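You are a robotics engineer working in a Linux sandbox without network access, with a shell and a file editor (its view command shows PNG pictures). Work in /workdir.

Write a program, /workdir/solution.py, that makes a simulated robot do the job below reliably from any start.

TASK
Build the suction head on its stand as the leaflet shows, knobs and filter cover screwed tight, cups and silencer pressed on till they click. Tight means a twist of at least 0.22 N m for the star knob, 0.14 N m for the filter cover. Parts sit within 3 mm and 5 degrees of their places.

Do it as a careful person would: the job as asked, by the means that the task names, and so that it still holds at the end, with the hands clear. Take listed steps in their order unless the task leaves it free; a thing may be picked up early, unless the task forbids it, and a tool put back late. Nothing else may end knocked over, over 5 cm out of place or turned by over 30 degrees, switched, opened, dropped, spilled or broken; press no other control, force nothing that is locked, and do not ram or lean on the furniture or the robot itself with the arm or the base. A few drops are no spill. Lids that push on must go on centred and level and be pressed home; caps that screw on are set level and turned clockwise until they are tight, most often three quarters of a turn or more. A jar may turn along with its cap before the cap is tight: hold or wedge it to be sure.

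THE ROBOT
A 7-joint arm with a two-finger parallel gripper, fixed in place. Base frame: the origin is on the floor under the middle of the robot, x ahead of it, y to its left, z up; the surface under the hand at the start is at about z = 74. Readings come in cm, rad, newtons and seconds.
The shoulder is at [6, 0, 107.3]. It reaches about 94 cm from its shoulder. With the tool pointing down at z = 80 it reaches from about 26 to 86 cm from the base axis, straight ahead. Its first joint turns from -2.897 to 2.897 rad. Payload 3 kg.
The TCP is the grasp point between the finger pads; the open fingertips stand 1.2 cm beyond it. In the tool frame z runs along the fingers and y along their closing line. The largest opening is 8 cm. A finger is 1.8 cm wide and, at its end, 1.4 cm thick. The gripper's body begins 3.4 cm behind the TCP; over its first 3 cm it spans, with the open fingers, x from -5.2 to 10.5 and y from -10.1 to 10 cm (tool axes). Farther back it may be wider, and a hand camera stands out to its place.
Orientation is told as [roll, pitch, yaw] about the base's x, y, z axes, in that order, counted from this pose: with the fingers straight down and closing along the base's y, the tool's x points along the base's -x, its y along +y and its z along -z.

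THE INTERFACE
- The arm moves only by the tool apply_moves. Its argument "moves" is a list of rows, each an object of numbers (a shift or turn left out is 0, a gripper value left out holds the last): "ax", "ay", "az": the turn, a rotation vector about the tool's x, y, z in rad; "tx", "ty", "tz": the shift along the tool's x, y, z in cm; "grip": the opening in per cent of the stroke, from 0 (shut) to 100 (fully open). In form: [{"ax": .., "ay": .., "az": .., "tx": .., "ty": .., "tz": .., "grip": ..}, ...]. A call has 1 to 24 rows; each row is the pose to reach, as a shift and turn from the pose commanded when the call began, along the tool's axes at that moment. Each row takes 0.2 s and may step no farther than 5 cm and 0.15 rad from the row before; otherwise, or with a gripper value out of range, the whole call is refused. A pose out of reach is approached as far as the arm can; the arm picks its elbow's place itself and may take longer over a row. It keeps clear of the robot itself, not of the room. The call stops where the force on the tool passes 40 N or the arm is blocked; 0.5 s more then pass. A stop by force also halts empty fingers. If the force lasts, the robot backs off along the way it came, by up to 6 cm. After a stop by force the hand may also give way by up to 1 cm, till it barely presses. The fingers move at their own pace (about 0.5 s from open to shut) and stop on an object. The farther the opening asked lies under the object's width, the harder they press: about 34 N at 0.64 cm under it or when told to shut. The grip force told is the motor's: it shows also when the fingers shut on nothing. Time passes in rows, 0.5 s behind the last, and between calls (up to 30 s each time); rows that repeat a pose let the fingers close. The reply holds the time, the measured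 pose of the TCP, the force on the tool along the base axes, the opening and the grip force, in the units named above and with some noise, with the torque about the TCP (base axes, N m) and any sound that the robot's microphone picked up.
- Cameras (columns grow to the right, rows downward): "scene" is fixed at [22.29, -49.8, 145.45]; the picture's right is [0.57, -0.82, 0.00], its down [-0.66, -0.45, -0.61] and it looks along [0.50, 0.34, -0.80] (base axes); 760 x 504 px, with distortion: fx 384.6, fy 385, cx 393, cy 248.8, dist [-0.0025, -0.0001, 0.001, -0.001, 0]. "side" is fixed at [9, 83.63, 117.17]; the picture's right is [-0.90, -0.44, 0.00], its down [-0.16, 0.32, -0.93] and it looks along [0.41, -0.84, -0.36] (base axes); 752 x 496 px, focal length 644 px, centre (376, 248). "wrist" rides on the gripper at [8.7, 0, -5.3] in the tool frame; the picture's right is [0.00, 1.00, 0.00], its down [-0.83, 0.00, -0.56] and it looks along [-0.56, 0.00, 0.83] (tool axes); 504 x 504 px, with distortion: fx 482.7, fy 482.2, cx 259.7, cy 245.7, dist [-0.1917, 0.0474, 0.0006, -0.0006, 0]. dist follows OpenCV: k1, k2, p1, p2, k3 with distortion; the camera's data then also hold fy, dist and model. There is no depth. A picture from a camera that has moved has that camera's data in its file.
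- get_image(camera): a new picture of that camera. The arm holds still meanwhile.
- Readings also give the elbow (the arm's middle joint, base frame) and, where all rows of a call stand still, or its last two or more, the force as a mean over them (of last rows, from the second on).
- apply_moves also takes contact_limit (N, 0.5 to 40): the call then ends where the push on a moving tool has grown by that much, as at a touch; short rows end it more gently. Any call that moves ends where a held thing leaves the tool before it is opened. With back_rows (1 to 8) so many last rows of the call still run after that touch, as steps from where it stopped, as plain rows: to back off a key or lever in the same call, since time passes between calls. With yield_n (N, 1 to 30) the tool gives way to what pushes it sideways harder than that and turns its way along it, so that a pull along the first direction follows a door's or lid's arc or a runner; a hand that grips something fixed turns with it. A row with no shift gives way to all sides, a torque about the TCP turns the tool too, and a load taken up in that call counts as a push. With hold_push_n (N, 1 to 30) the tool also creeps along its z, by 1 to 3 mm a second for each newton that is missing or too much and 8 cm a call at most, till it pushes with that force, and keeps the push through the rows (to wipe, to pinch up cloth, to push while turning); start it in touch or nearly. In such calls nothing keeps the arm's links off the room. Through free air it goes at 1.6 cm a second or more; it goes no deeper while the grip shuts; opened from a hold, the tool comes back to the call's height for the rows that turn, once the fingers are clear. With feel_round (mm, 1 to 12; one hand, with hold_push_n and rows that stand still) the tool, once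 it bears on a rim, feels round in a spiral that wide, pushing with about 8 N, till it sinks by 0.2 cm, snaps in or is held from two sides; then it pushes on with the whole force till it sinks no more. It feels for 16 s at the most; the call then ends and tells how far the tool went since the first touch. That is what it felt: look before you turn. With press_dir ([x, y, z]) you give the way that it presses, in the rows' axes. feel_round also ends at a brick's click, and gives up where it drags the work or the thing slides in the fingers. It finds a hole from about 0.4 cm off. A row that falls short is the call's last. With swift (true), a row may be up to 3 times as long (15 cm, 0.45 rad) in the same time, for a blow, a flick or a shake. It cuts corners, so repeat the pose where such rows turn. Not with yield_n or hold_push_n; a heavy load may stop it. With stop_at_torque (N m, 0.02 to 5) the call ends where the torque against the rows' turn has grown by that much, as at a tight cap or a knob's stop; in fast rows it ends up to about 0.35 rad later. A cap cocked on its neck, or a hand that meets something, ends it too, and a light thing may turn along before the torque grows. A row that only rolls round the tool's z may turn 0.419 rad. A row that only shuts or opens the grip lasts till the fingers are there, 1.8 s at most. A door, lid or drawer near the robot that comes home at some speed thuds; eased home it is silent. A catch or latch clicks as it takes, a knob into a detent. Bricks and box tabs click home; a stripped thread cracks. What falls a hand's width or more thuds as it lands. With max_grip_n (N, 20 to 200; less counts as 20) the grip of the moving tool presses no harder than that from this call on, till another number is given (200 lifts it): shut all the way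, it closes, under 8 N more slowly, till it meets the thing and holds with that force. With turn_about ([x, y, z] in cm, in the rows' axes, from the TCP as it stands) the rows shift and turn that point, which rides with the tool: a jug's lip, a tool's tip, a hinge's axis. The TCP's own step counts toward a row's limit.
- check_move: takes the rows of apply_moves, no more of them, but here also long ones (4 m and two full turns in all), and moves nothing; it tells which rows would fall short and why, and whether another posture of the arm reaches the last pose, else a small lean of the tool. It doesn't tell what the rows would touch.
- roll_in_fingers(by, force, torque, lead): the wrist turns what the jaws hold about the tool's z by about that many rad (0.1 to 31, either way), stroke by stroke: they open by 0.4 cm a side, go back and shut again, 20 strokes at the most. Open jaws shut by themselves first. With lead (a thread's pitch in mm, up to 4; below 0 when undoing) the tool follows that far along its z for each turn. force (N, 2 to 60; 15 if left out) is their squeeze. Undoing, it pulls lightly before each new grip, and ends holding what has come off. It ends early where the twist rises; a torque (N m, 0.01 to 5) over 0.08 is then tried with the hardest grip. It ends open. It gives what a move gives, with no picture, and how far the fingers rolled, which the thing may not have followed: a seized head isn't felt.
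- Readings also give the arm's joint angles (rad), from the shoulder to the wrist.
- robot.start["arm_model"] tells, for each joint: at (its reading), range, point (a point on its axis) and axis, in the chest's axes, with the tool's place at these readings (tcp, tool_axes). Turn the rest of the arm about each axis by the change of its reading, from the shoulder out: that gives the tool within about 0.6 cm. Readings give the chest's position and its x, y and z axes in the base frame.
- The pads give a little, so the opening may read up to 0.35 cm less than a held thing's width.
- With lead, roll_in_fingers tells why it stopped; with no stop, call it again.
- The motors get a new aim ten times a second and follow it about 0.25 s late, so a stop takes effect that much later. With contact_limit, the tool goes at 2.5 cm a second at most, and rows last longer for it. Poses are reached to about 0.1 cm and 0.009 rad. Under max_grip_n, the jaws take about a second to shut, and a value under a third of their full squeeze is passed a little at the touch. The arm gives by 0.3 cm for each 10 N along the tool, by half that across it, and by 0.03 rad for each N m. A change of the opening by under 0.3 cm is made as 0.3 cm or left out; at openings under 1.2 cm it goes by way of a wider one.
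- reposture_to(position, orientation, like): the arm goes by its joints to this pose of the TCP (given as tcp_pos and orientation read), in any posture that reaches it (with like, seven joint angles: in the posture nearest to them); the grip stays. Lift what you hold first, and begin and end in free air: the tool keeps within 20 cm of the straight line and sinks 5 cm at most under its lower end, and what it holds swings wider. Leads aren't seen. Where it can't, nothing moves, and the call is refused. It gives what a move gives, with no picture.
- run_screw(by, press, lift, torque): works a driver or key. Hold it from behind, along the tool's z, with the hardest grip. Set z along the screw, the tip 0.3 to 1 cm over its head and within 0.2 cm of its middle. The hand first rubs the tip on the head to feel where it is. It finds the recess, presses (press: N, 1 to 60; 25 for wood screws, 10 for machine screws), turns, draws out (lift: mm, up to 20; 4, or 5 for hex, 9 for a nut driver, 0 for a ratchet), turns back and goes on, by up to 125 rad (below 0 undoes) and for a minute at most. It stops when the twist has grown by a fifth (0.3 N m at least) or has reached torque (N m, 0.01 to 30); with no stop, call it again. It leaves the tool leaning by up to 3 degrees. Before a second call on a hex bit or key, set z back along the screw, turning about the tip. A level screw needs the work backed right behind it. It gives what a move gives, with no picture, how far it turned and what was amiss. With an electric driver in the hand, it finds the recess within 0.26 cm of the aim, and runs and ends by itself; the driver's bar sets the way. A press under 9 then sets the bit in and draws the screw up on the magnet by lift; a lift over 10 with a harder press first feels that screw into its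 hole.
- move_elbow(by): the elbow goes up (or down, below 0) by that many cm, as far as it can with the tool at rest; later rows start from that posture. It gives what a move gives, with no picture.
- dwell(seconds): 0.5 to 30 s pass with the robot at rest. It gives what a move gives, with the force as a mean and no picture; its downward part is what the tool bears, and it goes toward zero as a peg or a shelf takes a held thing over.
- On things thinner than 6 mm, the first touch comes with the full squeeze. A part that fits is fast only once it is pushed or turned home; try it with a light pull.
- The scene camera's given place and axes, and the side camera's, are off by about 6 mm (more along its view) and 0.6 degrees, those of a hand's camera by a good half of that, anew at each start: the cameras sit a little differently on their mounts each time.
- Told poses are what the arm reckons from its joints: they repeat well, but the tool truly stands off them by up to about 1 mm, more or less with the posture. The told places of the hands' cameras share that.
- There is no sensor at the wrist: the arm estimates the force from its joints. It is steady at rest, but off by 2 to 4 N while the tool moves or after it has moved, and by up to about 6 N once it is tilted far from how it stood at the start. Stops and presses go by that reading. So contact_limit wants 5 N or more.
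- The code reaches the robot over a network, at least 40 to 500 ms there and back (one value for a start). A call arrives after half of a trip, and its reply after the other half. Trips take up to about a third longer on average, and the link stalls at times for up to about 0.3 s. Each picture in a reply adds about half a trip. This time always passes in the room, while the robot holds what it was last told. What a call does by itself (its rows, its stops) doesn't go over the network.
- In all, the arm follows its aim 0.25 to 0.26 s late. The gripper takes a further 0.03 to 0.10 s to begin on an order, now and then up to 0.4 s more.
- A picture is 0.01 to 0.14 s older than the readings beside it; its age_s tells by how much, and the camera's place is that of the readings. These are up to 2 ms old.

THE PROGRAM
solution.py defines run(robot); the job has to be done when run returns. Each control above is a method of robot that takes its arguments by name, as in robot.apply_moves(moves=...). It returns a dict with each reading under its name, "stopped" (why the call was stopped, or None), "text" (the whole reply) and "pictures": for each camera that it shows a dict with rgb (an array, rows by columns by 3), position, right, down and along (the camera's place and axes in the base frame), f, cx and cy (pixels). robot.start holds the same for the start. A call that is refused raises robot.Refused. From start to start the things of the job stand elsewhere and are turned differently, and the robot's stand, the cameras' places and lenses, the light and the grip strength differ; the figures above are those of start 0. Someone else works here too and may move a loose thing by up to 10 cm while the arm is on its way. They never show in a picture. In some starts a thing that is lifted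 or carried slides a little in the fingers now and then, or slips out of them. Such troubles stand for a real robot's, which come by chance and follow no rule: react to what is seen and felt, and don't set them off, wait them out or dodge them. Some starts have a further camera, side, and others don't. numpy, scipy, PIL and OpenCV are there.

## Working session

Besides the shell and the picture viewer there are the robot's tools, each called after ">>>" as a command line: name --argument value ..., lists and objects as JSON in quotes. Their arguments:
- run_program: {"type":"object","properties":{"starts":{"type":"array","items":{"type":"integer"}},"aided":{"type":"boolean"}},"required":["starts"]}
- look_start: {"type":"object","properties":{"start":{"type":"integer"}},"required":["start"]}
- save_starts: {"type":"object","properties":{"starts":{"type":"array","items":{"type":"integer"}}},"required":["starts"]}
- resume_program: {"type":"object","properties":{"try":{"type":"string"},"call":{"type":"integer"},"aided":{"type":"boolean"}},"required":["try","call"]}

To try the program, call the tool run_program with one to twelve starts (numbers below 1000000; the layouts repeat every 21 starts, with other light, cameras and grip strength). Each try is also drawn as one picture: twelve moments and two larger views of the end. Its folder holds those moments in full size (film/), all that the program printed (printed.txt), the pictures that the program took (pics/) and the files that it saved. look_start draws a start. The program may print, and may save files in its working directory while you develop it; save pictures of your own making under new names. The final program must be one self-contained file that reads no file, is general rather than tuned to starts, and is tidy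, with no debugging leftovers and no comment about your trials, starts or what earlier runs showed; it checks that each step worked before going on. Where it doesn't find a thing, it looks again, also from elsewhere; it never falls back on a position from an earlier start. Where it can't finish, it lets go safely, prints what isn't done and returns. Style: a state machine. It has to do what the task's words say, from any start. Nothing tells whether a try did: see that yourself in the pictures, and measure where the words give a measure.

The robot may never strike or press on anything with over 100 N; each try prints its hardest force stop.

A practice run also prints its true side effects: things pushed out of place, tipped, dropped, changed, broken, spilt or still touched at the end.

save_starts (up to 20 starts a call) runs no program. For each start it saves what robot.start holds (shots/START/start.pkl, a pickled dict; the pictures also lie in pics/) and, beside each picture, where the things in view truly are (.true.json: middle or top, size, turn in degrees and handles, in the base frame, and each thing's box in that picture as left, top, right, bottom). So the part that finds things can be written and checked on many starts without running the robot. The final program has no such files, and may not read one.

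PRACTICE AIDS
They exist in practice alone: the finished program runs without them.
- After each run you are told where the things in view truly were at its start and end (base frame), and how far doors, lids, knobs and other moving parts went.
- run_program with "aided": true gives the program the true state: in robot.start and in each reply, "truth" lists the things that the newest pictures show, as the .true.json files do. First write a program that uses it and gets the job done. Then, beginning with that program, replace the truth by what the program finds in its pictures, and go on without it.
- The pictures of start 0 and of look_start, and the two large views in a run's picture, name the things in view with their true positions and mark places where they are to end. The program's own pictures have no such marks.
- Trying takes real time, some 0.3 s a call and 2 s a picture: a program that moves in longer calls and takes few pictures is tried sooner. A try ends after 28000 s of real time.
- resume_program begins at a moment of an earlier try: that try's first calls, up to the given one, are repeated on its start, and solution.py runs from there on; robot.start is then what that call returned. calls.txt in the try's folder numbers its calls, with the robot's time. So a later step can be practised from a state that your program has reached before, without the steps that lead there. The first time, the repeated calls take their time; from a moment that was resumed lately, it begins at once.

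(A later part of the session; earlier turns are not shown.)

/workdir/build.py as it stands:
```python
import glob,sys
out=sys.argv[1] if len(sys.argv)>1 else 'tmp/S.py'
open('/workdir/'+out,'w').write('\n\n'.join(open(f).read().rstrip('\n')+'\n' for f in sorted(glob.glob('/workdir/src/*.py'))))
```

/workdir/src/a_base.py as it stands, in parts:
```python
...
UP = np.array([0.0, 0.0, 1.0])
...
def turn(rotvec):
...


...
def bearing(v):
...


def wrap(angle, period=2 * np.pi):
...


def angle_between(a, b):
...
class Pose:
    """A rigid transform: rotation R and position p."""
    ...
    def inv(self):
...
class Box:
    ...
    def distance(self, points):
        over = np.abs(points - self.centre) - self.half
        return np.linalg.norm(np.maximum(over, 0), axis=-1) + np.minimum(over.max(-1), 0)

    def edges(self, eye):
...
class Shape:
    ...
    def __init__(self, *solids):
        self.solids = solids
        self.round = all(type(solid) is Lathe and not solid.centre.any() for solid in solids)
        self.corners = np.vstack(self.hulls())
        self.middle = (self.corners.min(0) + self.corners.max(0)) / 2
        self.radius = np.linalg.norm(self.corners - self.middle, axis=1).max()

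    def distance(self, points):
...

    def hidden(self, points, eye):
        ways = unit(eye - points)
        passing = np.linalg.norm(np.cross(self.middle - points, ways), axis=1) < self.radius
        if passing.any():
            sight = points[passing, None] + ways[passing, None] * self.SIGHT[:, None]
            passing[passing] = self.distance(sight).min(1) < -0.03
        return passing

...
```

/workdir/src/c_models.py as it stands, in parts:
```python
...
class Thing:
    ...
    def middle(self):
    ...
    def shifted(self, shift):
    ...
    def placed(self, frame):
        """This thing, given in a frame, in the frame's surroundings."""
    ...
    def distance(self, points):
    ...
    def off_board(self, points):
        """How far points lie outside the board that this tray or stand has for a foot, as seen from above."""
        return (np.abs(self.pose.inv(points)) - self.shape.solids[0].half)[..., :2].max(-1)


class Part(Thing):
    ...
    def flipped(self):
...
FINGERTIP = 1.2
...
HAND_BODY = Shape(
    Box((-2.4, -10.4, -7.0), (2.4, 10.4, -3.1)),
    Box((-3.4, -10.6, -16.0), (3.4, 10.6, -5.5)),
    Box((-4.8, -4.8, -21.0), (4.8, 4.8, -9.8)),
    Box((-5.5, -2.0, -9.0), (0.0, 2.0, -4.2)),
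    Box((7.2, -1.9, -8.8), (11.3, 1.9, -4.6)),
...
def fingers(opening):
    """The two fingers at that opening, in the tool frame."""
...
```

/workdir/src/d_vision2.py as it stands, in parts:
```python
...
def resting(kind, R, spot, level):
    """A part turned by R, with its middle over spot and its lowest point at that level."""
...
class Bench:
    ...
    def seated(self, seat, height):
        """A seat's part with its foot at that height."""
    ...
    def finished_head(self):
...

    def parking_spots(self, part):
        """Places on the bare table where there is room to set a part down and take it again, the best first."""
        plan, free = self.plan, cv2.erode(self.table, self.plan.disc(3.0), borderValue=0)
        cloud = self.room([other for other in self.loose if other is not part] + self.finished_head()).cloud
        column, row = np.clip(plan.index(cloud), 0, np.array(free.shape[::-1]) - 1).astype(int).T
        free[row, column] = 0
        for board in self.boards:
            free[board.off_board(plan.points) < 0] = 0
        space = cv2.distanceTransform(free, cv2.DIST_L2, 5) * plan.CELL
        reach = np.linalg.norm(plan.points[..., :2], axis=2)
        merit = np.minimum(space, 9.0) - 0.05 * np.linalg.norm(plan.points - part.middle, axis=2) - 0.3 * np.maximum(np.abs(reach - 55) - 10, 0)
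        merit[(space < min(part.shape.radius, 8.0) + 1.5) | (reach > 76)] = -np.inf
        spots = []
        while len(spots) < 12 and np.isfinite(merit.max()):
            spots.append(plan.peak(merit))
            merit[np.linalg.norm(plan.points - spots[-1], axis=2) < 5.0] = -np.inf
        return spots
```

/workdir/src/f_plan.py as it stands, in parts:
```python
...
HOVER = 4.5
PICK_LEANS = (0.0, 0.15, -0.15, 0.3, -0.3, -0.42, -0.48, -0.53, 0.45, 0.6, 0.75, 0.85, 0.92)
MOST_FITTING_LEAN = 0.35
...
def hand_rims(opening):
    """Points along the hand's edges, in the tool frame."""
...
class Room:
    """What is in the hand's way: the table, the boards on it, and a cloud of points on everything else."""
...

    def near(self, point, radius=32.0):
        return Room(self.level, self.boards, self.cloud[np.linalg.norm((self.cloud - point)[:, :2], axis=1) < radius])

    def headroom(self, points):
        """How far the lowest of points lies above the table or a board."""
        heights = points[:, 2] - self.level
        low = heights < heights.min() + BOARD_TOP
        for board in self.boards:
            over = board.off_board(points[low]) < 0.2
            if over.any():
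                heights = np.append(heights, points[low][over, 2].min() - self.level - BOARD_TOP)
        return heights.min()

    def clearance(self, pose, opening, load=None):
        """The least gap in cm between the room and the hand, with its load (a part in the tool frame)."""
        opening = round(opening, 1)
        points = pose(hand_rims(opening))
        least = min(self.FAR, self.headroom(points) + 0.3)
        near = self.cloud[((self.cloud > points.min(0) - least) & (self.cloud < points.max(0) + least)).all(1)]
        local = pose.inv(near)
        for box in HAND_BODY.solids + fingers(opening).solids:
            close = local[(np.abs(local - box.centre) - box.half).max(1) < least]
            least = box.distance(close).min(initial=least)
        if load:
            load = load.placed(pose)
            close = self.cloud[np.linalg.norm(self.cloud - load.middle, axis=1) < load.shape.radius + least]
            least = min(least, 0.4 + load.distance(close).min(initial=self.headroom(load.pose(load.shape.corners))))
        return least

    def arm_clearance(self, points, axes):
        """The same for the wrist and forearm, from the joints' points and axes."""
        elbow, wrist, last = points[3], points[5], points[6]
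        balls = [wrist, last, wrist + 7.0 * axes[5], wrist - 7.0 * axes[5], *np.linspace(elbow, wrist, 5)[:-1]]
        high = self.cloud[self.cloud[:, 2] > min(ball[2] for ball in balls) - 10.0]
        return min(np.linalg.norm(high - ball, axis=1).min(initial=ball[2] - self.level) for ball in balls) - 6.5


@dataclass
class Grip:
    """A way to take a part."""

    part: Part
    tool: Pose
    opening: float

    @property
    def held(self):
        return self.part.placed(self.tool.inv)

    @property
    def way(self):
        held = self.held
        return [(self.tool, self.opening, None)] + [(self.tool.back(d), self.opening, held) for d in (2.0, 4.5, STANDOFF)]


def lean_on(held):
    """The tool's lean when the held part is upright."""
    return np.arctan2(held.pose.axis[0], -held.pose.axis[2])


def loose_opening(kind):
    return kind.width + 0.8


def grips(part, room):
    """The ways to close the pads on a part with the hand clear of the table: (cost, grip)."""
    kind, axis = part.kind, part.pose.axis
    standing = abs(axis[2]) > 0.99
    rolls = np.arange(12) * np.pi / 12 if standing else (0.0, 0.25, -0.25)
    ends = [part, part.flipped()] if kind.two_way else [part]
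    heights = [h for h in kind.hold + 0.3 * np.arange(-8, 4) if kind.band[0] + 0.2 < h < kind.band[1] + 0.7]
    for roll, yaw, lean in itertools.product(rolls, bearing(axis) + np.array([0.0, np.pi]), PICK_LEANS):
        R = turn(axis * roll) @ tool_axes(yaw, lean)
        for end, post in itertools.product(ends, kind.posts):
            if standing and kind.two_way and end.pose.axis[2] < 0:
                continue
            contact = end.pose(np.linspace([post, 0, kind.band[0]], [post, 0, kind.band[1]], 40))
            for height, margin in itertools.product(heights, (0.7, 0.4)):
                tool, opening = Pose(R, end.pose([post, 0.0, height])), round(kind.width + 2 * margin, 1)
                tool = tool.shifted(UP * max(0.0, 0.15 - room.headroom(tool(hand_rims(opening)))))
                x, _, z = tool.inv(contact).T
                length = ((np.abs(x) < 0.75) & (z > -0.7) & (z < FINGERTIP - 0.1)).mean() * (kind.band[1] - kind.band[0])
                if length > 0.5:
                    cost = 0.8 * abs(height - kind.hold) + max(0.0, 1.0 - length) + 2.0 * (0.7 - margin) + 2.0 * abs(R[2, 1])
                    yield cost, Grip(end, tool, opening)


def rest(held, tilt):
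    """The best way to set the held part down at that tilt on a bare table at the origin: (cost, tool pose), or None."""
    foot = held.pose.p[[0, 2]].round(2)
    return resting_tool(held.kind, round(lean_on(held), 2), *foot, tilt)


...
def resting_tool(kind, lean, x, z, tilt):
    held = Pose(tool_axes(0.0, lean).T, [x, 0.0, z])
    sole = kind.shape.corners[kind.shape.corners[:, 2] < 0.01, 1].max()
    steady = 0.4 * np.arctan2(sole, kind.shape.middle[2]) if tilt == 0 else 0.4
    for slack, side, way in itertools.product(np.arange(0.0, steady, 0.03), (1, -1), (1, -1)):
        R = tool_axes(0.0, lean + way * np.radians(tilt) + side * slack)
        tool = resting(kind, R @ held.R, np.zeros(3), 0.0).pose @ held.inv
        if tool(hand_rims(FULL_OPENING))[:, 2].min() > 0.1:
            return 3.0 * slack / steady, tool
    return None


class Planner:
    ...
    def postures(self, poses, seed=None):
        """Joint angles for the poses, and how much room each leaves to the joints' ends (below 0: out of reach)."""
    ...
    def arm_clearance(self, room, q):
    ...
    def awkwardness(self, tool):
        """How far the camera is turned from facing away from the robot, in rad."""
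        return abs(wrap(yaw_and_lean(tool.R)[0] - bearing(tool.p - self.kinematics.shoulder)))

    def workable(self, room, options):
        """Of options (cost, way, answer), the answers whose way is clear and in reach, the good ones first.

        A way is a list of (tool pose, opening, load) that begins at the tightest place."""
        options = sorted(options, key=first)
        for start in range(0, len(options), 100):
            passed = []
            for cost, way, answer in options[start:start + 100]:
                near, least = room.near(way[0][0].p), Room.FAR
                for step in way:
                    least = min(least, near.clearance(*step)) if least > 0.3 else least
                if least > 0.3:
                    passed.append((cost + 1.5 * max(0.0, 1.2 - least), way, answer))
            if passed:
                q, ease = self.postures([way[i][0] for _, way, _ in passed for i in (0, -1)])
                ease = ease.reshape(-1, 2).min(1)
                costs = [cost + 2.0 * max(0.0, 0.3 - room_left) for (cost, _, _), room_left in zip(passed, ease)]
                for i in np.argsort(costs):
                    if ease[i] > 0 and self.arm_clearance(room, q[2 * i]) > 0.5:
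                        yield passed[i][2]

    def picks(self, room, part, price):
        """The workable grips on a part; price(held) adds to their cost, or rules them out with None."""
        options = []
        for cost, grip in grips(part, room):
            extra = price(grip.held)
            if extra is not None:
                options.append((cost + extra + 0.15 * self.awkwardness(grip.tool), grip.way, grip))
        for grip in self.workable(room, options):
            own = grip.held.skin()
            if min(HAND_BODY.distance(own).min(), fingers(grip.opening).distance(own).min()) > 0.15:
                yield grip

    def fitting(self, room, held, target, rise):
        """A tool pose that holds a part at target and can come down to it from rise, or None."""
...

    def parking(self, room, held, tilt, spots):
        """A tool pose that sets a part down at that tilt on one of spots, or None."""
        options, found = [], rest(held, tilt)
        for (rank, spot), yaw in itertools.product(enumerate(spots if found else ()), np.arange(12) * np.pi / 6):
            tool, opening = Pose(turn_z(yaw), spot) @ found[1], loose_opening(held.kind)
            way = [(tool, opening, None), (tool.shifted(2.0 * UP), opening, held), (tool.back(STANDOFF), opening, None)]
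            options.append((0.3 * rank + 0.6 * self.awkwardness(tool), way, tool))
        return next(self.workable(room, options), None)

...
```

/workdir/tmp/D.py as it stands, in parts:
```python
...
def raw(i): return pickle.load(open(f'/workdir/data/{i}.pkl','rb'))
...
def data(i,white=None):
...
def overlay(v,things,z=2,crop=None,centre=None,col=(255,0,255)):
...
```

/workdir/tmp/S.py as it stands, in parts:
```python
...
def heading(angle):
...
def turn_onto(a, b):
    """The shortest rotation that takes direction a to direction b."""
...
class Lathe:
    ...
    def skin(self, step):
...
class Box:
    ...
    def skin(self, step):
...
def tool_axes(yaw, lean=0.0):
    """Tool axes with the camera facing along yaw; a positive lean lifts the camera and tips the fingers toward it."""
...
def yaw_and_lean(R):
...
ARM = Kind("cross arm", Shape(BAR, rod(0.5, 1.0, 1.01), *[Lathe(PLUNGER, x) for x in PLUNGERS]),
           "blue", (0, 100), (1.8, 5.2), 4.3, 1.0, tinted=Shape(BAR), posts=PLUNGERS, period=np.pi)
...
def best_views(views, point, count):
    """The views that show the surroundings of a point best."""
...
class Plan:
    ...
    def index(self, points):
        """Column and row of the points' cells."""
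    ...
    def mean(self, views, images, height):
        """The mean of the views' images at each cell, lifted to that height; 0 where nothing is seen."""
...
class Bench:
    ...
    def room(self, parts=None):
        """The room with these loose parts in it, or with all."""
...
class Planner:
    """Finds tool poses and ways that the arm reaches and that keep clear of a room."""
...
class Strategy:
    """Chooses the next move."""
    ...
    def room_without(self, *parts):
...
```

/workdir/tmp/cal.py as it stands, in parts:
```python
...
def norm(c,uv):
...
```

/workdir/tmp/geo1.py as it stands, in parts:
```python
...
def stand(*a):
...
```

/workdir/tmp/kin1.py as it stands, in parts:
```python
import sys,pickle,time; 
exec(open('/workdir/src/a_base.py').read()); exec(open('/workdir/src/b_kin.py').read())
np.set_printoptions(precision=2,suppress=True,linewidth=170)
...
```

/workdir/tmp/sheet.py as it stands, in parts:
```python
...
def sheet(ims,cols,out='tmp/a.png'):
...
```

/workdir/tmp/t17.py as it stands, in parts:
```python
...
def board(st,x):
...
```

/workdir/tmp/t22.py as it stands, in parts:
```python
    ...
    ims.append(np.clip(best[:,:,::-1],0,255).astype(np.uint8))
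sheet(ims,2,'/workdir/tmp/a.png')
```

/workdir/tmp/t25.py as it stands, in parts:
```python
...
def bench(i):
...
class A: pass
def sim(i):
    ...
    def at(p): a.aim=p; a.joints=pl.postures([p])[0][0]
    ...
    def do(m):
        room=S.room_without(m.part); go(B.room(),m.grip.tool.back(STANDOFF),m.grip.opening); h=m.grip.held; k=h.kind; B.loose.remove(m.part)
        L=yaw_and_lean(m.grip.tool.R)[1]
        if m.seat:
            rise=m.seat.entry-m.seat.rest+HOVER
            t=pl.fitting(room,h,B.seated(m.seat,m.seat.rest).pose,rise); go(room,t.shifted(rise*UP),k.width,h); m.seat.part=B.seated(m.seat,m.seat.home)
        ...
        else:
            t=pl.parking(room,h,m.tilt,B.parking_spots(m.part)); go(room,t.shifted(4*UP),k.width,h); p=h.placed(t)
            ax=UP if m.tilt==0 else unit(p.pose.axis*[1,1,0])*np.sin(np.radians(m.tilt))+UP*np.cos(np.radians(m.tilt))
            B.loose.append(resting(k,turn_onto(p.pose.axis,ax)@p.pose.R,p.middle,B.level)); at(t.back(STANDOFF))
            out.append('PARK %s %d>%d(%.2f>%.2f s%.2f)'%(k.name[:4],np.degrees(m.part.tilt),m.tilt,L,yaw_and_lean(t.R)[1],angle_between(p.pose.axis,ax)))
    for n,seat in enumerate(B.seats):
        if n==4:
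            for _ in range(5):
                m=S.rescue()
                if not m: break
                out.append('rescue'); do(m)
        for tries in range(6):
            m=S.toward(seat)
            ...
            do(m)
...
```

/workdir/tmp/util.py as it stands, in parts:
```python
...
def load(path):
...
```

```bash
cd /workdir; python3 - <<'E'
s=open('src/a_base.py').read()
s=s.replace('''        over = np.abs(points - self.centre) - self.half
        return np.linalg.norm(np.maximum(over, 0), axis=-1) + np.minimum(over.max(-1), 0)
''','''        over = [np.abs(points[..., i] - self.centre[i]) - self.half[i] for i in range(3)]
        return np.sqrt(sum(np.maximum(side, 0) ** 2 for side in over)) + np.minimum(np.max(over, axis=0), 0)
''')
open('src/a_base.py','w').write(s)
s=open('src/c_models.py').read()
s=s.replace('''        return (np.abs(self.pose.inv(points)) - self.shape.solids[0].half)[..., :2].max(-1)
''','''        over = np.abs(self.pose.inv(points)) - self.shape.solids[0].half
        return np.maximum(over[..., 0], over[..., 1])
''')
open('src/c_models.py','w').write(s)
s=open('src/f_plan.py').read()
old=s[s.index('    def near(self'):s.index('    def headroom(')]
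s=s.replace(old,'''    def near(self, point, radius=32.0):
        near = np.hypot(self.cloud[:, 0] - point[0], self.cloud[:, 1] - point[1]) < radius
        return Room(self.level, [board for board in self.boards if board.off_board(point) < radius], self.cloud[near])

''')
old=s[s.index('        points = pose(hand_rims(opening))\n'):s.index('    def arm_clearance(self, points')]
s=s.replace(old,'''        least = min(self.FAR, self.headroom(pose(hand_rims(opening))) + 0.3)
        local = pose.inv(self.cloud)
        for shape in (fingers(opening), HAND_BODY):
            least = min(least, shape.nearest(local, least))
        if load:
            lowest = self.headroom((pose @ load.pose)(load.shape.corners))
            least = min(least, 0.4 + min(lowest, load.shape.nearest(load.pose.inv(local), least)))
        return least

''')
old=s[s.index('def grips(part, room):'):s.index('def rest(held')]
s=s.replace(old,'''def grips(part, room):
    """The ways to close the pads on a part with the hand clear of the table: (cost, grip)."""
    kind, axis = part.kind, part.pose.axis
    standing = abs(axis[2]) > 0.99
    rolls = np.arange(12) * np.pi / 12 if standing else (0.0, 0.25, -0.25)
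    ends = [end for end in (part, part.flipped()) if end.pose.axis[2] > -0.99] if kind.two_way else [part]
    for roll, yaw, lean in itertools.product(rolls, bearing(axis) + np.array([0.0, np.pi]), PICK_LEANS):
        R = turn(axis * roll) @ tool_axes(yaw, lean)
        for end, post, margin in itertools.product(ends, kind.posts, (0.7, 0.4)):
            opening, contact = round(kind.width + 2 * margin, 1), np.linspace([post, 0, kind.band[0]], [post, 0, kind.band[1]], 40)
            for offset in (0.0, 0.3) + (0.6, -0.5) * (not standing):
                tool = Pose(R, end.pose([post, 0.0, kind.hold + offset]))
                tool = tool.shifted(UP * max(0.0, 0.15 - room.headroom(tool(hand_rims(opening)))))
                x, _, z = (tool.inv @ end.pose)(contact).T
                length = ((np.abs(x) < 0.75) & (z > -0.7) & (z < FINGERTIP - 0.1)).mean() * (kind.band[1] - kind.band[0])
                if length > 0.5:
                    cost = 0.8 * abs(offset) + 2.0 * max(0.0, 1.0 - length) + 2.0 * (0.7 - margin) + 2.0 * abs(R[2, 1])
                    yield cost, Grip(end, tool, opening)


''')
s=s.replace("return 3.0 * slack / steady, tool","return 1.5 * slack / steady, tool")
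old=s[s.index("        options = sorted(options, key=first)\n"):s.index('    def picks(')]
s=s.replace(old,'''        options = sorted(options, key=first)
        for start in range(0, len(options), 60):
            batch, passed = options[start:start + 60], []
            q, ease = self.postures([way[i][0] for _, way, _ in batch for i in (0, -1)])
            for (cost, way, answer), joints, spare in zip(batch, q[::2], ease.reshape(-1, 2).min(1)):
                least = Room.FAR if spare > 0 else 0.0
                for step in way:
                    least = min(least, room.clearance(*step)) if least > 0.3 else least
                if least > 0.3:
                    passed.append((cost + 1.5 * max(0.0, 1.2 - least) + 2.0 * max(0.0, 0.3 - spare), joints, answer))
            yield from (answer for _, joints, answer in sorted(passed, key=first) if self.arm_clearance(room, joints) > 0.5)

''')
s=s.replace('''        options = []
        for cost, grip in grips(part, room):''','''        options, room = [], room.near(part.middle, 40.0)
        for cost, grip in grips(part, room.near(part.middle, 15.0)):''')
s=s.replace('''            options.append((0.3 * rank + 0.6 * self.awkwardness(tool), way, tool))
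''','''            askew = angle_between(held.placed(tool).pose.axis, spot * [1, 1, 0]) if tilt % 180 else 0.0
            options.append((0.3 * rank + 0.6 * self.awkwardness(tool) + 2.0 * askew, way, tool))
''')
s=s.replace('''        return abs(wrap(yaw_and_lean(tool.R)[0] - bearing(tool.p - self.kinematics.shoulder)))''','''        return abs(wrap(bearing(tool.R[:, 1]) - np.pi / 2 - bearing(tool.p - self.kinematics.shoulder)))''')
open('src/f_plan.py','w').write(s)
s=open('src/a_base.py').read()
s=s.replace('''    def hidden(self, points, eye):''','''    def nearest(self, points, reach):
        """The distance of the nearest of points, or reach if that is less."""
        for i in (2, 0, 1):
            points = points[np.abs(points[:, i] - self.middle[i]) < self.half[i] + reach]
        return self.distance(points).min(initial=reach) if len(points) else reach

    def hidden(self, points, eye):''')
s=s.replace('''        self.middle = (self.corners.min(0) + self.corners.max(0)) / 2
''','''        self.middle = (self.corners.min(0) + self.corners.max(0)) / 2
        self.half = self.corners.max(0) - self.middle
''')
open('src/a_base.py','w').write(s)
E
python3 build.py; cd tmp; (timeout 500 python3 t25.py 2 &  timeout 500 python3 -m cProfile -s cumtime t25.py 21 | head -36; wait)
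```

```text
21 18s PARK sile 90>90(-0.15>-0.15 s0.00) PARK sile 89>0(-0.48>0.94 s0.15) cros(0.30>0.30) spri(0.15>0.15) coll(0.30>0.30) PARK coll 0>0(0.60>0.60 s0.00) PARK cup 0>0(0.75>0.75 s0.00)
         11892770 function calls (11875093 primitive calls) in 18.825 seconds

   Ordered by: cumulative time

   ncalls  tottime  percall  cumtime  percall filename:lineno(function)
    401/1    0.004    0.000   18.836   18.836 {built-in method builtins.exec}
        1    0.000    0.000   18.836   18.836 t25.py:1(<module>)
        1    0.000    0.000   18.340   18.340 t25.py:11(sim)
  161/136    0.000    0.000   12.975    0.095 {built-in method builtins.next}
       73    0.057    0.001   11.844    0.162 S.py:1358(picks)
       24    0.000    0.000   11.110    0.463 S.py:1499(toward)
       30    0.003    0.000    9.390    0.313 S.py:1503(<lambda>)
       30    0.033    0.001    9.387    0.313 S.py:1457(to_seat)
      183    0.029    0.000    8.706    0.048 S.py:1342(workable)
     9314    0.050    0.000    5.966    0.001 S.py:1231(clearance)
       11    0.024    0.002    4.846    0.441 S.py:1465(to_table)
    41796    0.601    0.000    4.397    0.000 S.py:1278(grips)
       24    0.004    0.000    4.071    0.170 t25.py:19(do)
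    21772    2.617    0.000    3.949    0.000 S.py:239(nearest)
      382    0.020    0.000    3.275    0.009 S.py:1324(postures)
      382    0.569    0.001    3.235    0.008 S.py:340(solve)
        1    0.002    0.002    3.145    3.145 S.py:1489(rescue)
       48    0.001    0.000    2.760    0.058 t25.py:14(go)
       48    0.024    0.000    2.676    0.056 S.py:1404(route)
   297384    2.441    0.000    2.499    0.000 S.py:72(__call__)
    64250    0.627    0.000    2.094    0.000 S.py:1221(headroom)
       15    0.009    0.001    1.536    0.102 S.py:1379(parking)
       40    0.005    0.000    1.494    0.037 S.py:1370(fitting)
     7052    0.026    0.000    1.325    0.000 S.py:236(distance)
       57    0.002    0.000    1.308    0.023 __init__.py:1(<module>)
     5415    1.007    0.000    1.253    0.000 S.py:319(forward)
   490224    1.244    0.000    1.244    0.000 {method 'reduce' of 'numpy.ufunc' objects}
    40936    0.582    0.000    1.237    0.000 S.py:195(distance)
   110304    0.449    0.000    1.199    0.000 S.py:465(off_board)
    12029    0.091    0.000    1.166    0.000 S.py:1135(between)
2 31s PARK sile 90>90(0.00>0.00 s0.00) PARK sile 89>0(-0.42>0.94 s0.21) rescue PARK coll 0>0(0.45>0.45 s0.00) rescue PARK spri 0>0(0.30>0.30 s0.00) rescue PARK spri 0>0(0.30>0.30 s0.00) cros(-0.30>-0.30) PARK star 0>0(-0.53>-0.53 s0.00) NONE collar cup(-0.30>-0.30) PARK cup 59>60(0.60>0.60 s0.00) PARK cup 60>0(0.45>-0.60 s0.00)
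```

```bash
cd /workdir/tmp; (timeout 570 python3 t25.py 20 18 16 14 12 10 8 6 4 & timeout 570 python3 t25.py 1 3 5 7 9 11 13 15 17 19; wait)
```

```text
1 13s PARK sile 90>0(-0.42>0.94 s0.21) PARK cros 0>0(0.30>0.30 s0.00) spri(0.15>0.15) spri(0.15>0.15) PARK coll 0>0(0.60>0.60 s0.00) cup(0.15>0.15)
3 46s NONE silencer rescue PARK spri 0>0(0.30>0.30 s0.00) rescue PARK spri 0>0(0.00>0.00 s0.00) rescue PARK spri 0>0(0.00>0.00 s0.00) rescue PARK spri 0>0(-0.00>0.00 s0.00) rescue PARK spri 0>0(-0.00>0.00 s0.00) NONE spring coll(-0.30>-0.30)
20 85s PARK cros 0>0(0.00>0.00 s0.00) PARK cros 0>0(0.00>0.00 s0.00) PARK cros 0>0(0.00>0.00 s0.00) PARK cros 0>0(0.00>0.00 s0.00) PARK cros 0>0(0.00>0.00 s0.00) PARK cros 0>0(0.00>0.00 s0.00) LOOP PARK sile 179>90(0.92>-0.35 s0.30) PARK sile 89>90(-0.30>-0.30 s0.00) PARK sile 89>0(0.85>-0.54 s0.18) rescue PARK cup 0>0(0.60>0.60 s0.00) rescue PARK cros 0>0(0.00>0.00 s0.00) rescue PARK cros 0>0(0.00>0.00 s0.00) rescue PARK cros 0>0(0.00>0.00 s0.00) rescue PARK cros 0>0(0.15>0.15 s0.00) PARK coll 0>0(0.00>0.00 s0.00) PARK spri 89>90(0.00>0.00 s0.00) PARK spri 89>0(-0.48>0.97 s0.12) NONE spring PARK coll 89>0(0.85>-0.51 s0.21) cup(0.85>-0.20) PARK cup 0>0(0.75>0.75 s0.00)
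18 24s filt(-0.15>-0.15) NONE silencer rescue PARK star 0>0(0.60>0.60 s0.00) PARK star 0>0(-0.48>-0.48 s0.00) NONE spring cup(-0.30>-0.30)
16 17s filt(-0.15>-0.15) PARK sile 179>90(0.92>-0.29 s0.36) PARK sile 89>90(0.00>0.00 s0.00) PARK sile 89>90(0.00>0.00 s0.00) PARK sile 89>90(0.00>0.00 s0.00) PARK sile 89>90(0.00>0.00 s0.00) PARK sile 89>90(0.00>0.00 s0.00) LOOP rescue PARK cup 59>0(-0.30>0.75 s0.00) rescue PARK spri 0>0(-0.48>-0.48 s0.00) PARK star 0>0(-0.42>-0.42 s0.00) spri(-0.15>-0.15) coll(-0.30>-0.30)
14 17s PARK ejec 90>90(0.15>0.15 s0.00) PARK ejec 89>0(-0.53>1.04 s0.00) PARK filt 0>0(0.45>0.45 s0.00) filt(0.15>0.15) PARK sile 90>90(0.15>0.15 s0.00) PARK sile 89>0(-0.48>0.94 s0.15) rescue PARK coll 0>0(0.00>0.00 s0.00) rescue PARK coll 0>0(0.60>0.60 s0.00) cros(0.15>0.15) spri(0.30>0.30) missing spring PARK coll 46>0(0.14>-0.49 s0.18) PARK coll 46>0(0.15>-0.52 s0.15) PARK cup 0>0(-0.48>-0.48 s0.00)
5 91s PARK filt 89>90(0.00>0.00 s0.00) PARK filt 89>0(-0.48>0.91 s0.18) PARK spri 0>0(-0.00>0.00 s0.00) PARK spri 0>0(-0.00>0.00 s0.00) PARK spri 0>0(0.00>0.00 s0.00) PARK spri 0>0(-0.00>0.00 s0.00) PARK spri 0>0(0.00>0.00 s0.00) PARK spri 0>0(-0.00>0.00 s0.00) LOOP rescue PARK coll 0>0(0.60>0.60 s0.00) rescue PARK coll 0>0(0.45>0.45 s0.00) rescue PARK spri 0>0(0.00>0.00 s0.00) rescue PARK spri 0>0(0.00>0.00 s0.00) rescue PARK spri 0>0(0.00>0.00 s0.00) PARK spri 0>0(0.85>0.85 s0.00) coll(-0.15>-0.15) cup(-0.30>-0.30) PARK cup 0>0(-0.42>-0.42 s0.00)
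12 15s PARK sile 90>0(-0.48>0.94 s0.15) rescue PARK spri 0>0(-0.30>-0.30 s0.00) rescue PARK spri 0>0(0.45>0.45 s0.00) spri(-0.15>-0.15) coll(0.15>0.15)
7 20s PARK sile 90>0(0.85>-0.54 s0.18) rescue PARK cros 0>0(0.15>0.15 s0.00) rescue PARK coll 0>0(0.60>0.60 s0.00) rescue PARK spri 0>0(0.75>0.75 s0.00) spri(0.30>0.30) spri(0.15>0.15) spri(-0.15>-0.15) coll(-0.30>-0.30) coll(0.15>0.15) PARK coll 0>0(-0.48>-0.48 s0.00)
10 19s ejec(-0.15>-0.15) filt(-0.15>-0.15) PARK sile 90>0(-0.42>0.94 s0.21) rescue PARK cup 0>0(0.30>0.30 s0.00) rescue PARK coll 0>0(-0.15>-0.15 s0.00) star(0.30>0.30) spri(-0.15>-0.15) missing spring coll(-0.15>-0.15) NONE collar
9 17s PARK filt 0>0(-0.48>-0.48 s0.00) PARK sile 90>0(0.85>-0.54 s0.18) rescue PARK coll 0>0(-0.42>-0.42 s0.00) rescue PARK spri 0>0(-0.42>-0.42 s0.00) cros(-0.15>-0.15) star(0.15>0.15) PARK star 0>0(0.60>0.60 s0.00) cup(0.15>0.15) cup(0.15>0.15) cup(0.15>0.15)
11 20s filt(-0.15>-0.15) filt(0.15>0.15) PARK sile 179>90(0.92>-0.29 s0.36) PARK sile 89>90(-0.15>-0.15 s0.00) PARK sile 89>90(-0.15>-0.15 s0.00) PARK sile 89>90(-0.15>-0.15 s0.00) PARK sile 89>90(-0.15>-0.15 s0.00) PARK sile 89>90(-0.15>-0.15 s0.00) LOOP rescue PARK cup 0>0(0.30>0.30 s0.00) spri(-0.15>-0.15) missing spring coll(-0.30>-0.30) PARK coll 0>0(0.45>0.45 s0.00) NONE collar
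8 31s PARK sile 90>0(-0.53>0.92 s0.12) rescue PARK cup 0>0(-0.42>-0.42 s0.00) rescue PARK spri 0>0(0.30>0.30 s0.00) NONE cross arm spri(-0.30>-0.30) PARK spri 0>0(0.75>0.75 s0.00) coll(0.45>-0.35) cup(-0.15>-0.15) PARK cup 0>0(-0.53>-0.53 s0.00)
13 20s PARK sile 89>0(0.85>-0.51 s0.21) rescue PARK cup 0>0(0.30>0.30 s0.00) rescue PARK spri 0>0(0.60>0.60 s0.00) rescue PARK spri 0>0(-0.00>0.00 s0.00) spri(0.15>0.15) coll(0.15>0.15) coll(0.30>0.30) cup(0.30>0.30)
6 20s filt(0.30>0.30) PARK sile 90>90(0.45>0.45 s0.00) PARK sile 89>90(0.00>0.00 s0.00) PARK sile 89>90(0.00>0.00 s0.00) PARK sile 89>90(0.00>0.00 s0.00) PARK sile 89>90(0.00>0.00 s0.00) PARK sile 89>90(0.00>0.00 s0.00) LOOP rescue PARK star 0>0(-0.30>-0.30 s0.00) cros(-0.15>-0.15) star(-0.15>-0.15) PARK coll 0>0(0.60>0.60 s0.00) cup(-0.15>-0.15)
15 15s filt(0.30>0.30) PARK sile 122>90(0.17>-0.41 s0.00) PARK sile 89>0(-0.42>0.94 s0.21) rescue PARK cup 0>0(0.30>0.30 s0.00) cros(0.30>0.30) star(-0.15>-0.15) coll(-0.30>-0.30) cup(-0.15>-0.15) PARK cup 0>0(0.85>0.85 s0.00)
4 17s PARK ejec 90>90(0.45>0.45 s0.00) PARK ejec 89>0(-0.42>1.15 s0.00) PARK sile 90>90(0.00>-0.00 s0.00) PARK sile 89>0(-0.42>0.94 s0.21) star(-0.15>-0.15) spri(-0.15>-0.15) PARK spri 0>0(0.75>0.75 s0.00) NOROUTE PARK cup 0>0(0.45>0.45 s0.00) PARK cup 0>0(0.75>0.75 s0.00)
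17 68s filt(0.30>0.30) missing filter cover PARK sile 179>90(0.92>-0.29 s0.36) PARK sile 89>0(-0.48>0.94 s0.15) rescue PARK spri 0>0(-0.30>-0.30 s0.00) rescue PARK coll 0>0(0.60>0.60 s0.00) spri(0.15>0.15) PARK spri 0>0(0.75>0.75 s0.00) NONE spring cup(0.15>0.15) PARK cup 0>0(-0.42>-0.42 s0.00)
19 65s PARK sile 179>90(0.92>-0.29 s0.36) PARK sile 89>0(-0.30>1.03 s0.24) rescue PARK cup 0>0(0.15>0.15 s0.00) rescue PARK coll 0>0(0.60>0.60 s0.00) rescue PARK spri 0>0(-0.15>-0.15 s0.00) spri(-0.15>-0.15) PARK spri 0>0(-0.42>-0.42 s0.00) NONE spring coll(0.15>0.15) coll(-0.15>-0.15) PARK coll 0>0(0.60>0.60 s0.00)
```

```bash
cd /workdir/tmp; cat > t26.py <<'E'
from t25 import *
ims=[]
for i in range(1,22):
    B=bench(i); a=A(); a.robot=A(); a.robot.start=raw(i)['start']; pl=Planner(a); S=Strategy(pl,B)
    vs=None
    for p in B.loose:
        if next(pl.picks(S.room_without(p),p,lambda h:0.),None) is None:
            free=next(pl.picks(Room(B.level),p,lambda h:0.),None) is not None
            alone=next(pl.picks(B.room([]),p,lambda h:0.),None) is not None
            print(i,p.kind.name,B.stand.pose.inv(p.middle),'tilt %.0f'%np.degrees(p.tilt),'r %.1f'%np.linalg.norm((p.middle-[6,0,0])[:2]),'reach',free,'alone',alone,flush=True)
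            vs=vs or data(i)[0]; v=best_views(vs,p.middle,1)[0]; im=overlay(v,[p],1.5,280); cv2.putText(im,f'{i} {p.kind.name}',(2,15),0,.5,(0,255,255)); ims.append(im)
sheet(ims,5,'/workdir/tmp/a.png')
E
timeout 570 python3 t26.py
```

```text
2 collar [23.11 29.04  0.5 ] tilt 0 r 85.0 reach True alone False
3 silencer [-10.59 -35.37   1.9 ] tilt 90 r 55.1 reach True alone False
3 spring [-7.29 -5.61  0.73] tilt 90 r 49.5 reach True alone True
5 silencer [ -5.19 -13.43   1.18] tilt 180 r 51.7 reach True alone True
7 collar [-5.27 11.27  0.51] tilt 0 r 50.0 reach True alone True
10 collar [10.14 47.17  0.5 ] tilt 0 r 88.0 reach False alone False
11 collar [-4.17  8.58  0.51] tilt 0 r 48.0 reach True alone False
17 collar [-4.02 10.83  0.5 ] tilt 0 r 55.2 reach True alone True
17 spring [ 3.72 -1.27  2.3 ] tilt 0 r 52.9 reach True alone False
18 silencer [ 13.22 -29.39   1.42] tilt 61 r 85.5 reach True alone False
18 spring [3.55 8.34 0.73] tilt 90 r 61.4 reach True alone False
19 collar [21.96 28.91  0.5 ] tilt 0 r 85.8 reach True alone True
19 spring [ 3.14 -5.05  2.3 ] tilt 0 r 59.9 reach True alone False
20 ejector [  3.64 -10.3    1.1 ] tilt 90 r 50.7 reach True alone True
20 spring [-3.09 -3.86  2.3 ] tilt 0 r 42.6 reach True alone False
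20 spring [12.52 17.2   0.73] tilt 90 r 59.0 reach True alone True
```

View /workdir/tmp/a.png

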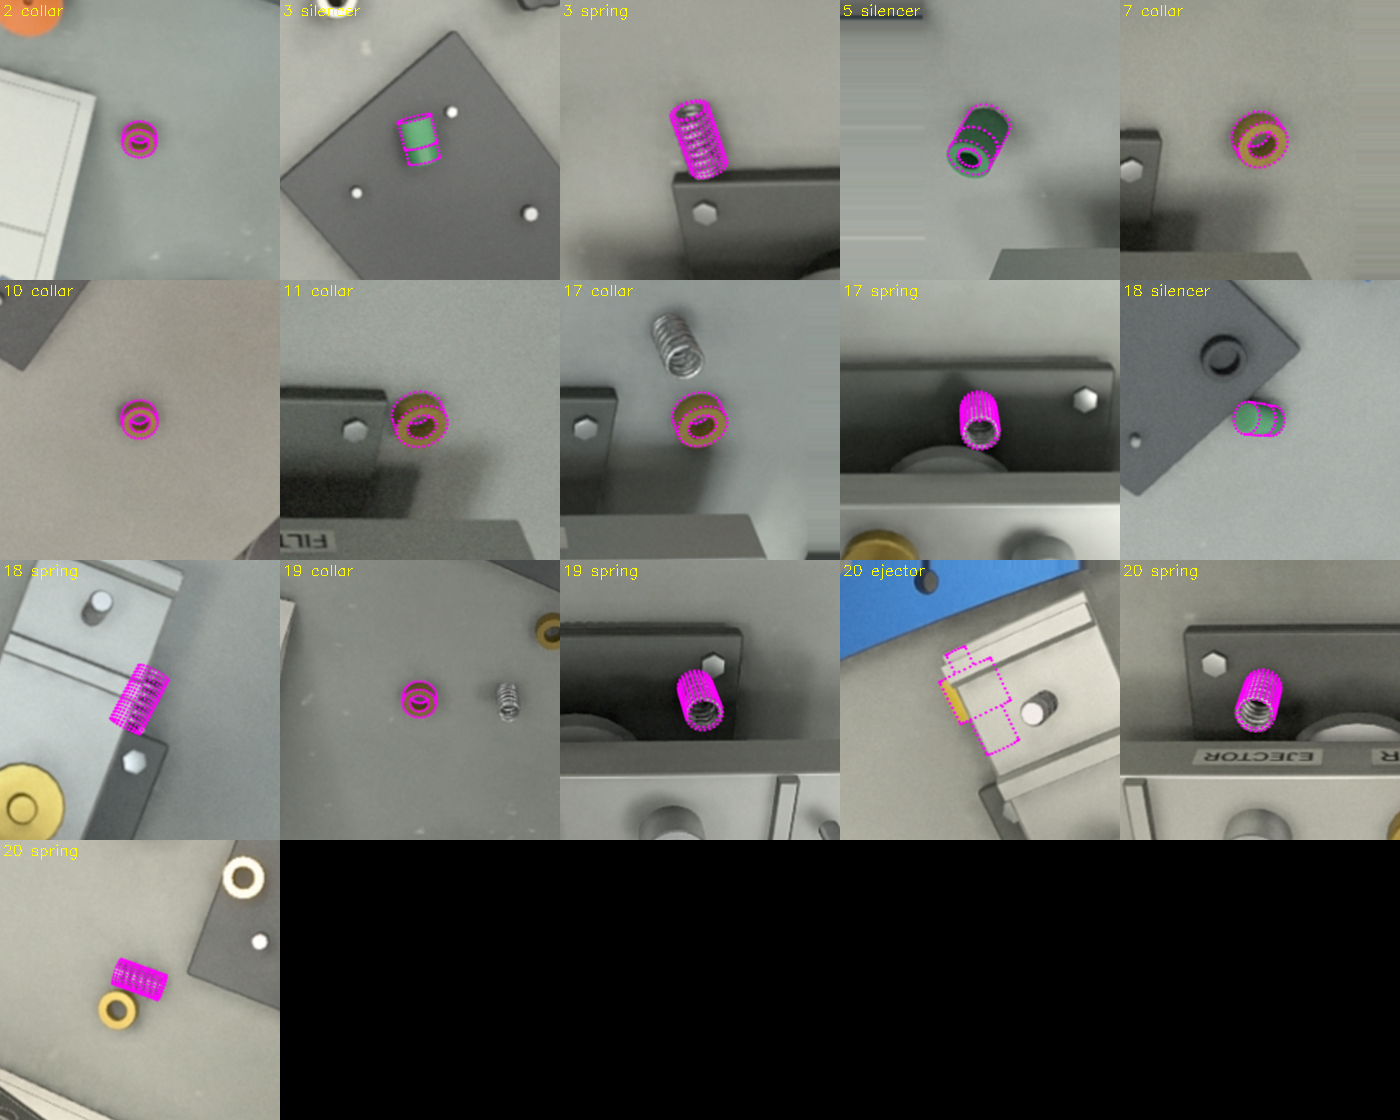

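```bash
cd /workdir; python3 - <<'E'
s=open('src/f_plan.py').read()
old=s[s.index('def grips(part, room):'):s.index('def rest(held')]
s=s.replace(old,'''def plain_styles(standing):
    """The usual ways to hold a part: roll about its axis, lean, the TCP's offsets along and across it, and the fingers' margin."""
    rolls = np.arange(12) * np.pi / 12 if standing else (0.0, 0.25, -0.25)
    return itertools.product(rolls, PICK_LEANS, (0.0, 0.3) if standing else (0.0, 0.3, 0.6, -0.5), (0.0,), (0.7, 0.4))


def cramped_styles(standing):
    """A scatter of other ways, for parts that are hard to get at."""
    roll = np.pi / 2 if standing else 0.35
    return np.random.default_rng(0).uniform([-roll, -0.6, -1.9, -0.9, 0.3], [roll, 1.05, 0.7, 0.9, 0.55], (5000, 5))


def grips(part, room, styles):
    """The ways to close the pads on a part with the hand clear of the table: (cost, grip)."""
    kind, axis = part.kind, part.pose.axis
    ends = [end for end in (part, part.flipped()) if end.pose.axis[2] > -0.99] if kind.two_way else [part]
    contact = np.linspace(*kind.band, 40)
    for (roll, lean, along, across, margin), side in itertools.product(styles(abs(axis[2]) > 0.99), (0.0, np.pi)):
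        R, opening = turn(axis * roll) @ tool_axes(bearing(axis) + side, lean), round(kind.width + 2 * margin, 1)
        for end, post in itertools.product(ends, kind.posts):
            tool = Pose(R, end.pose([post, 0.0, kind.hold + along]) + across * np.cross(R[:, 1], axis))
            tool = tool.shifted(UP * max(0.0, 0.15 - room.headroom(tool(hand_rims(opening)))))
            x, y, z = (tool.inv(end.pose([post, 0.0, 0.0])) + np.outer(contact, end.pose.axis @ R)).T
            length = ((np.abs(x) < 0.75) & (z > -0.7) & (z < FINGERTIP - 0.1)).mean() * np.ptp(kind.band)
            if length > 0.5:
                cost = 0.8 * abs(along) + abs(across) + 2.0 * (max(0.0, 1.0 - length) + 0.7 - margin + abs(R[2, 1]))
                yield cost, Grip(end, tool.shifted(y[0] * R[:, 1]), opening)


def settled(part, tilt, level):
    """A part after it has come to rest at that tilt."""
    axis = np.cos(np.radians(tilt)) * UP + np.sin(np.radians(tilt)) * heading(bearing(part.pose.axis))
    return resting(part.kind, turn_onto(part.pose.axis, axis) @ part.pose.R, part.middle, level)


''')
s=s.replace('''    def picks(self, room, part, price):''','''    def picks(self, room, part, price, styles=plain_styles):''')
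s=s.replace("grips(part, room.near(part.middle, 15.0)):","grips(part, room.near(part.middle, 15.0), styles):")
s=s.replace('''    def parking(self, room, held, tilt, spots):
        """A tool pose that sets a part down at that tilt on one of spots, or None."""''','''    def parkings(self, room, held, tilt, spots):
        """The tool poses that set a part down at that tilt on one of spots."""''')
s=s.replace('''2.0 * askew, way, tool))
        return next(self.workable(room, options), None)''','''1.0 * askew, way, tool))
        return self.workable(room, options)''')
old=s[s.index('@dataclass\nclass Move:'):]
s=s.replace(old,'''@dataclass
class Move:
    """A part to be taken with a grip and brought to a seat, or else set down at a tilt on one of spots."""

    part: Part
    grip: Grip
    seat: Seat = None
    tilt: float = 0.0
    spots: list = ()


def price_of_fitting(held):
    """What it costs to fit a part that is held like this, or None if that won't do."""
    lean, bar = lean_on(held), abs(bearing(held.pose.p))
    if abs(lean) <= MOST_FITTING_LEAN and (held.kind is not ARM or bar < 1.05):
        return 3.0 * abs(lean) + bar * (held.kind is ARM)
    return None


def price_of_resting(tilt, held):
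    """The same for setting it down at that tilt."""
    found = rest(held, tilt)
    return found and found[0] + 0.5 * abs(lean_on(held)) * (tilt == 0)


class Strategy:
    """Chooses the next move."""

    def __init__(self, planner, bench):
        self.planner, self.bench = planner, bench

    def room_without(self, part):
        return self.bench.room([other for other in self.bench.loose if other is not part])

    def to_seat(self, part, seat):
        """The move that brings a part straight to its seat, or None."""
        room, target = self.room_without(part), self.bench.seated(seat, seat.rest).pose
        for grip in itertools.islice(self.planner.picks(room, part, price_of_fitting), 20):
            if self.planner.fitting(room, grip.held, target, seat.entry - seat.rest + HOVER):
                return Move(part, grip, seat)
        return None

    def parking(self, room, held, tilt, spots):
        """A tool pose that sets a part down so that it can be set upright from there, or None."""
        upright = functools.partial(price_of_resting, 0)
        for tool in itertools.islice(self.planner.parkings(room, held, tilt, spots), 20):
            if tilt in (0, 180) or any(self.planner.picks(room, settled(held.placed(tool), tilt, room.level), upright)):
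                return tool
        return None

    def to_table(self, part, styles=plain_styles, shun=None):
        """The move that sets a part down in the open, as near to upright as can be, or None."""
        room, spots = self.room_without(part), self.bench.parking_spots(part, shun)
        for tilt in (tilt for tilt in part.kind.tilts if tilt < np.degrees(part.tilt) + 35):
            for grip in itertools.islice(self.planner.picks(room, part, functools.partial(price_of_resting, tilt), styles), 3):
                if self.parking(room, grip.held, tilt, spots):
                    return Move(part, grip, tilt=tilt, spots=spots)
        return None

    def making_room(self, part, styles):
        """The move that takes a neighbour out of the way to a part, or None."""
        others = {other: Room(0.0, (), other.skin()) for other in self.bench.loose if other is not part}
        crowds = [[other for other, room in others.items() if min(room.clearance(*step) for step in grip.way) < 0.35]
                  for grip in itertools.islice(self.planner.picks(self.bench.room([]), part, lambda held: 0.0, styles), 30)]
        for other in dict.fromkeys(itertools.chain(*sorted(crowds, key=len))):
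            move = self.to_table(other, shun=part.middle) or self.to_table(other, cramped_styles, part.middle)
            if move:
                return move
        return None

    def freeing(self, parts):
        """The move that does most to bring one of the parts into the open, or None."""
        for styles, plan, part in itertools.product((plain_styles, cramped_styles), (self.to_table, self.making_room), parts):
            move = plan(part, styles)
            if move:
                return move
        return None

    def rescue(self):
        """The move that fetches a part which the finished head would shut in, or None."""
        room = self.bench.room(self.bench.finished_head())
        return self.freeing([part for part in self.bench.loose if part.kind is not ARM
                             and self.bench.stand.off_board(part.middle) < 20.0
                             and not any(self.planner.picks(room, part, lambda held: 0.0))])

    def toward(self, seat):
        """The next move toward filling a seat, or None."""
        parts = sorted((part for part in self.bench.loose if part.kind is seat.kind),
                       key=lambda part: self.bench.stand.off_board(part.middle))
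        return next(filter(None, (self.to_seat(part, seat) for part in parts)), None) or self.freeing(parts)
''')
open('src/f_plan.py','w').write(s)
s=open('src/d_vision2.py').read()
s=s.replace("def parking_spots(self, part):","def parking_spots(self, part, shun=None):")
s=s.replace('''        spots = []
        while len(spots) < 12''','''        if shun is not None:
            merit[np.linalg.norm(plan.points - shun, axis=2) < 16.0 + part.shape.radius] = -np.inf
        spots = []
        while len(spots) < 12''')
open('src/d_vision2.py','w').write(s)
s=open('tmp/t25.py').read()
s=s.replace("t=pl.parking(room,h,m.tilt,B.parking_spots(m.part))","t=S.parking(room,h,m.tilt,m.spots)")
s=s.replace("        if n==4:\n            for _ in range(5):","        if n==0:\n            for _ in range(9):")
s=s.replace("out.append('PARK %s","out.append('P %s").replace("'rescue'","'resc'")
open('tmp/t25.py','w').write(s)
E
python3 build.py; cd tmp; (timeout 570 python3 t25.py 20 18 16 10 8 6 4 2 & timeout 570 python3 t25.py 3 5 7 11 17 19; wait)
```

```text
3 154s resc P spri 0>0(0.30>0.30 s0.00) P sile 90>90(-0.00>-0.00 s0.00) P sile 89>0(-0.48>0.94 s0.15) spri(-0.15>-0.15) NONE spring coll(-0.30>-0.30)
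5 167s resc P coll 0>0(0.60>0.60 s0.00) resc P coll 0>0(0.45>0.45 s0.00) resc P spri 0>0(0.15>0.15 s0.00) resc P sile 179>180(0.23>0.23 s0.00) P filt 89>90(0.00>0.00 s0.00) P filt 89>0(-0.48>0.91 s0.18) P sile 179>180(0.30>0.30 s0.00) P sile 179>90(0.92>-0.35 s0.30) P sile 89>0(-0.48>0.94 s0.15) spri(-0.15>-0.15) spri(-0.15>-0.15) coll(-0.15>-0.15) coll(-0.15>-0.15) cup(-0.30>-0.30) P cup 0>0(-0.42>-0.42 s0.00)
7 79s resc P spri 0>0(0.75>0.75 s0.00) resc P coll 0>0(0.80>0.80 s0.00) P sile 90>0(0.85>-0.54 s0.18) spri(0.30>0.30) spri(0.15>0.15) spri(-0.15>-0.15) coll(-0.30>-0.30) P coll 0>0(-0.48>-0.48 s0.00)
20 427s resc P cup 0>0(0.60>0.60 s0.00) resc P spri 0>0(0.15>0.15 s0.00) resc P filt 0>0(0.00>0.00 s0.00) NONE ejector P sile 179>90(0.92>-0.35 s0.30) P sile 89>0(0.75>-0.58 s0.24) P coll 0>0(0.00>0.00 s0.00) P spri 89>90(0.00>0.00 s0.00) P spri 89>0(-0.48>0.97 s0.12) NONE spring P coll 89>0(0.85>-0.51 s0.21) cup(0.92>-0.13) P cup 0>0(0.75>0.75 s0.00)
11 53s resc P cup 0>0(0.30>0.30 s0.00) filt(-0.15>-0.15) filt(0.15>0.15) P sile 179>90(0.92>-0.29 s0.36) P sile 89>0(-0.48>0.94 s0.15) spri(-0.15>-0.15) missing spring coll(-0.30>-0.30) P coll 0>0(0.45>0.45 s0.00) NONE collar
18 56s resc P star 0>0(0.60>0.60 s0.00) filt(-0.15>-0.15) P sile 61>0(0.87>-0.20 s0.00) P star 0>0(-0.48>-0.48 s0.00) NONE spring cup(-0.30>-0.30)
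17 50s resc P ejec 0>0(0.00>0.00 s0.00) resc P spri 0>0(-0.30>-0.30 s0.00) resc P coll 0>0(0.60>0.60 s0.00) resc P spri 0>0(0.32>0.32 s0.00) filt(0.30>0.30) missing filter cover P sile 179>90(0.92>-0.29 s0.36) P sile 89>0(-0.48>0.94 s0.15) spri(0.15>0.15) spri(0.15>0.15) P spri 0>0(0.75>0.75 s0.00) cup(0.15>0.15) P cup 0>0(-0.42>-0.42 s0.00)
16 21s resc P cup 59>0(-0.30>0.75 s0.00) resc P spri 0>0(-0.42>-0.42 s0.00) filt(-0.15>-0.15) P sile 179>90(0.92>-0.29 s0.36) P sile 89>0(-0.30>1.03 s0.24) P star 0>0(-0.42>-0.42 s0.00) coll(-0.30>-0.30)
10 22s resc P cup 0>0(0.30>0.30 s0.00) resc P coll 0>0(-0.15>-0.15 s0.00) ejec(-0.15>-0.15) filt(-0.15>-0.15) P sile 90>0(-0.42>0.94 s0.21) star(0.30>0.30) spri(-0.15>-0.15) missing spring coll(-0.15>-0.15) P coll 0>0(0.80>0.80 s0.00)
19 42s resc P cup 0>0(0.15>0.15 s0.00) resc P coll 0>0(0.60>0.60 s0.00) resc P spri 0>0(-0.15>-0.15 s0.00) resc P spri 0>0(0.66>0.66 s0.00) P sile 179>90(0.92>-0.29 s0.36) P sile 89>0(-0.42>0.94 s0.21) spri(-0.15>-0.15) P spri 0>0(-0.42>-0.42 s0.00) coll(0.15>0.15) coll(-0.15>-0.15) P coll 0>0(0.60>0.60 s0.00)
8 39s resc P cup 0>0(-0.42>-0.42 s0.00) resc P spri 0>0(0.30>0.30 s0.00) P sile 90>0(-0.53>0.92 s0.12) P star 0>0(-0.15>-0.15 s0.00) NONE cross arm spri(-0.30>-0.30) P spri 0>0(0.75>0.75 s0.00) coll(0.45>-0.35) cup(-0.15>-0.15) P cup 0>0(-0.53>-0.53 s0.00)
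```

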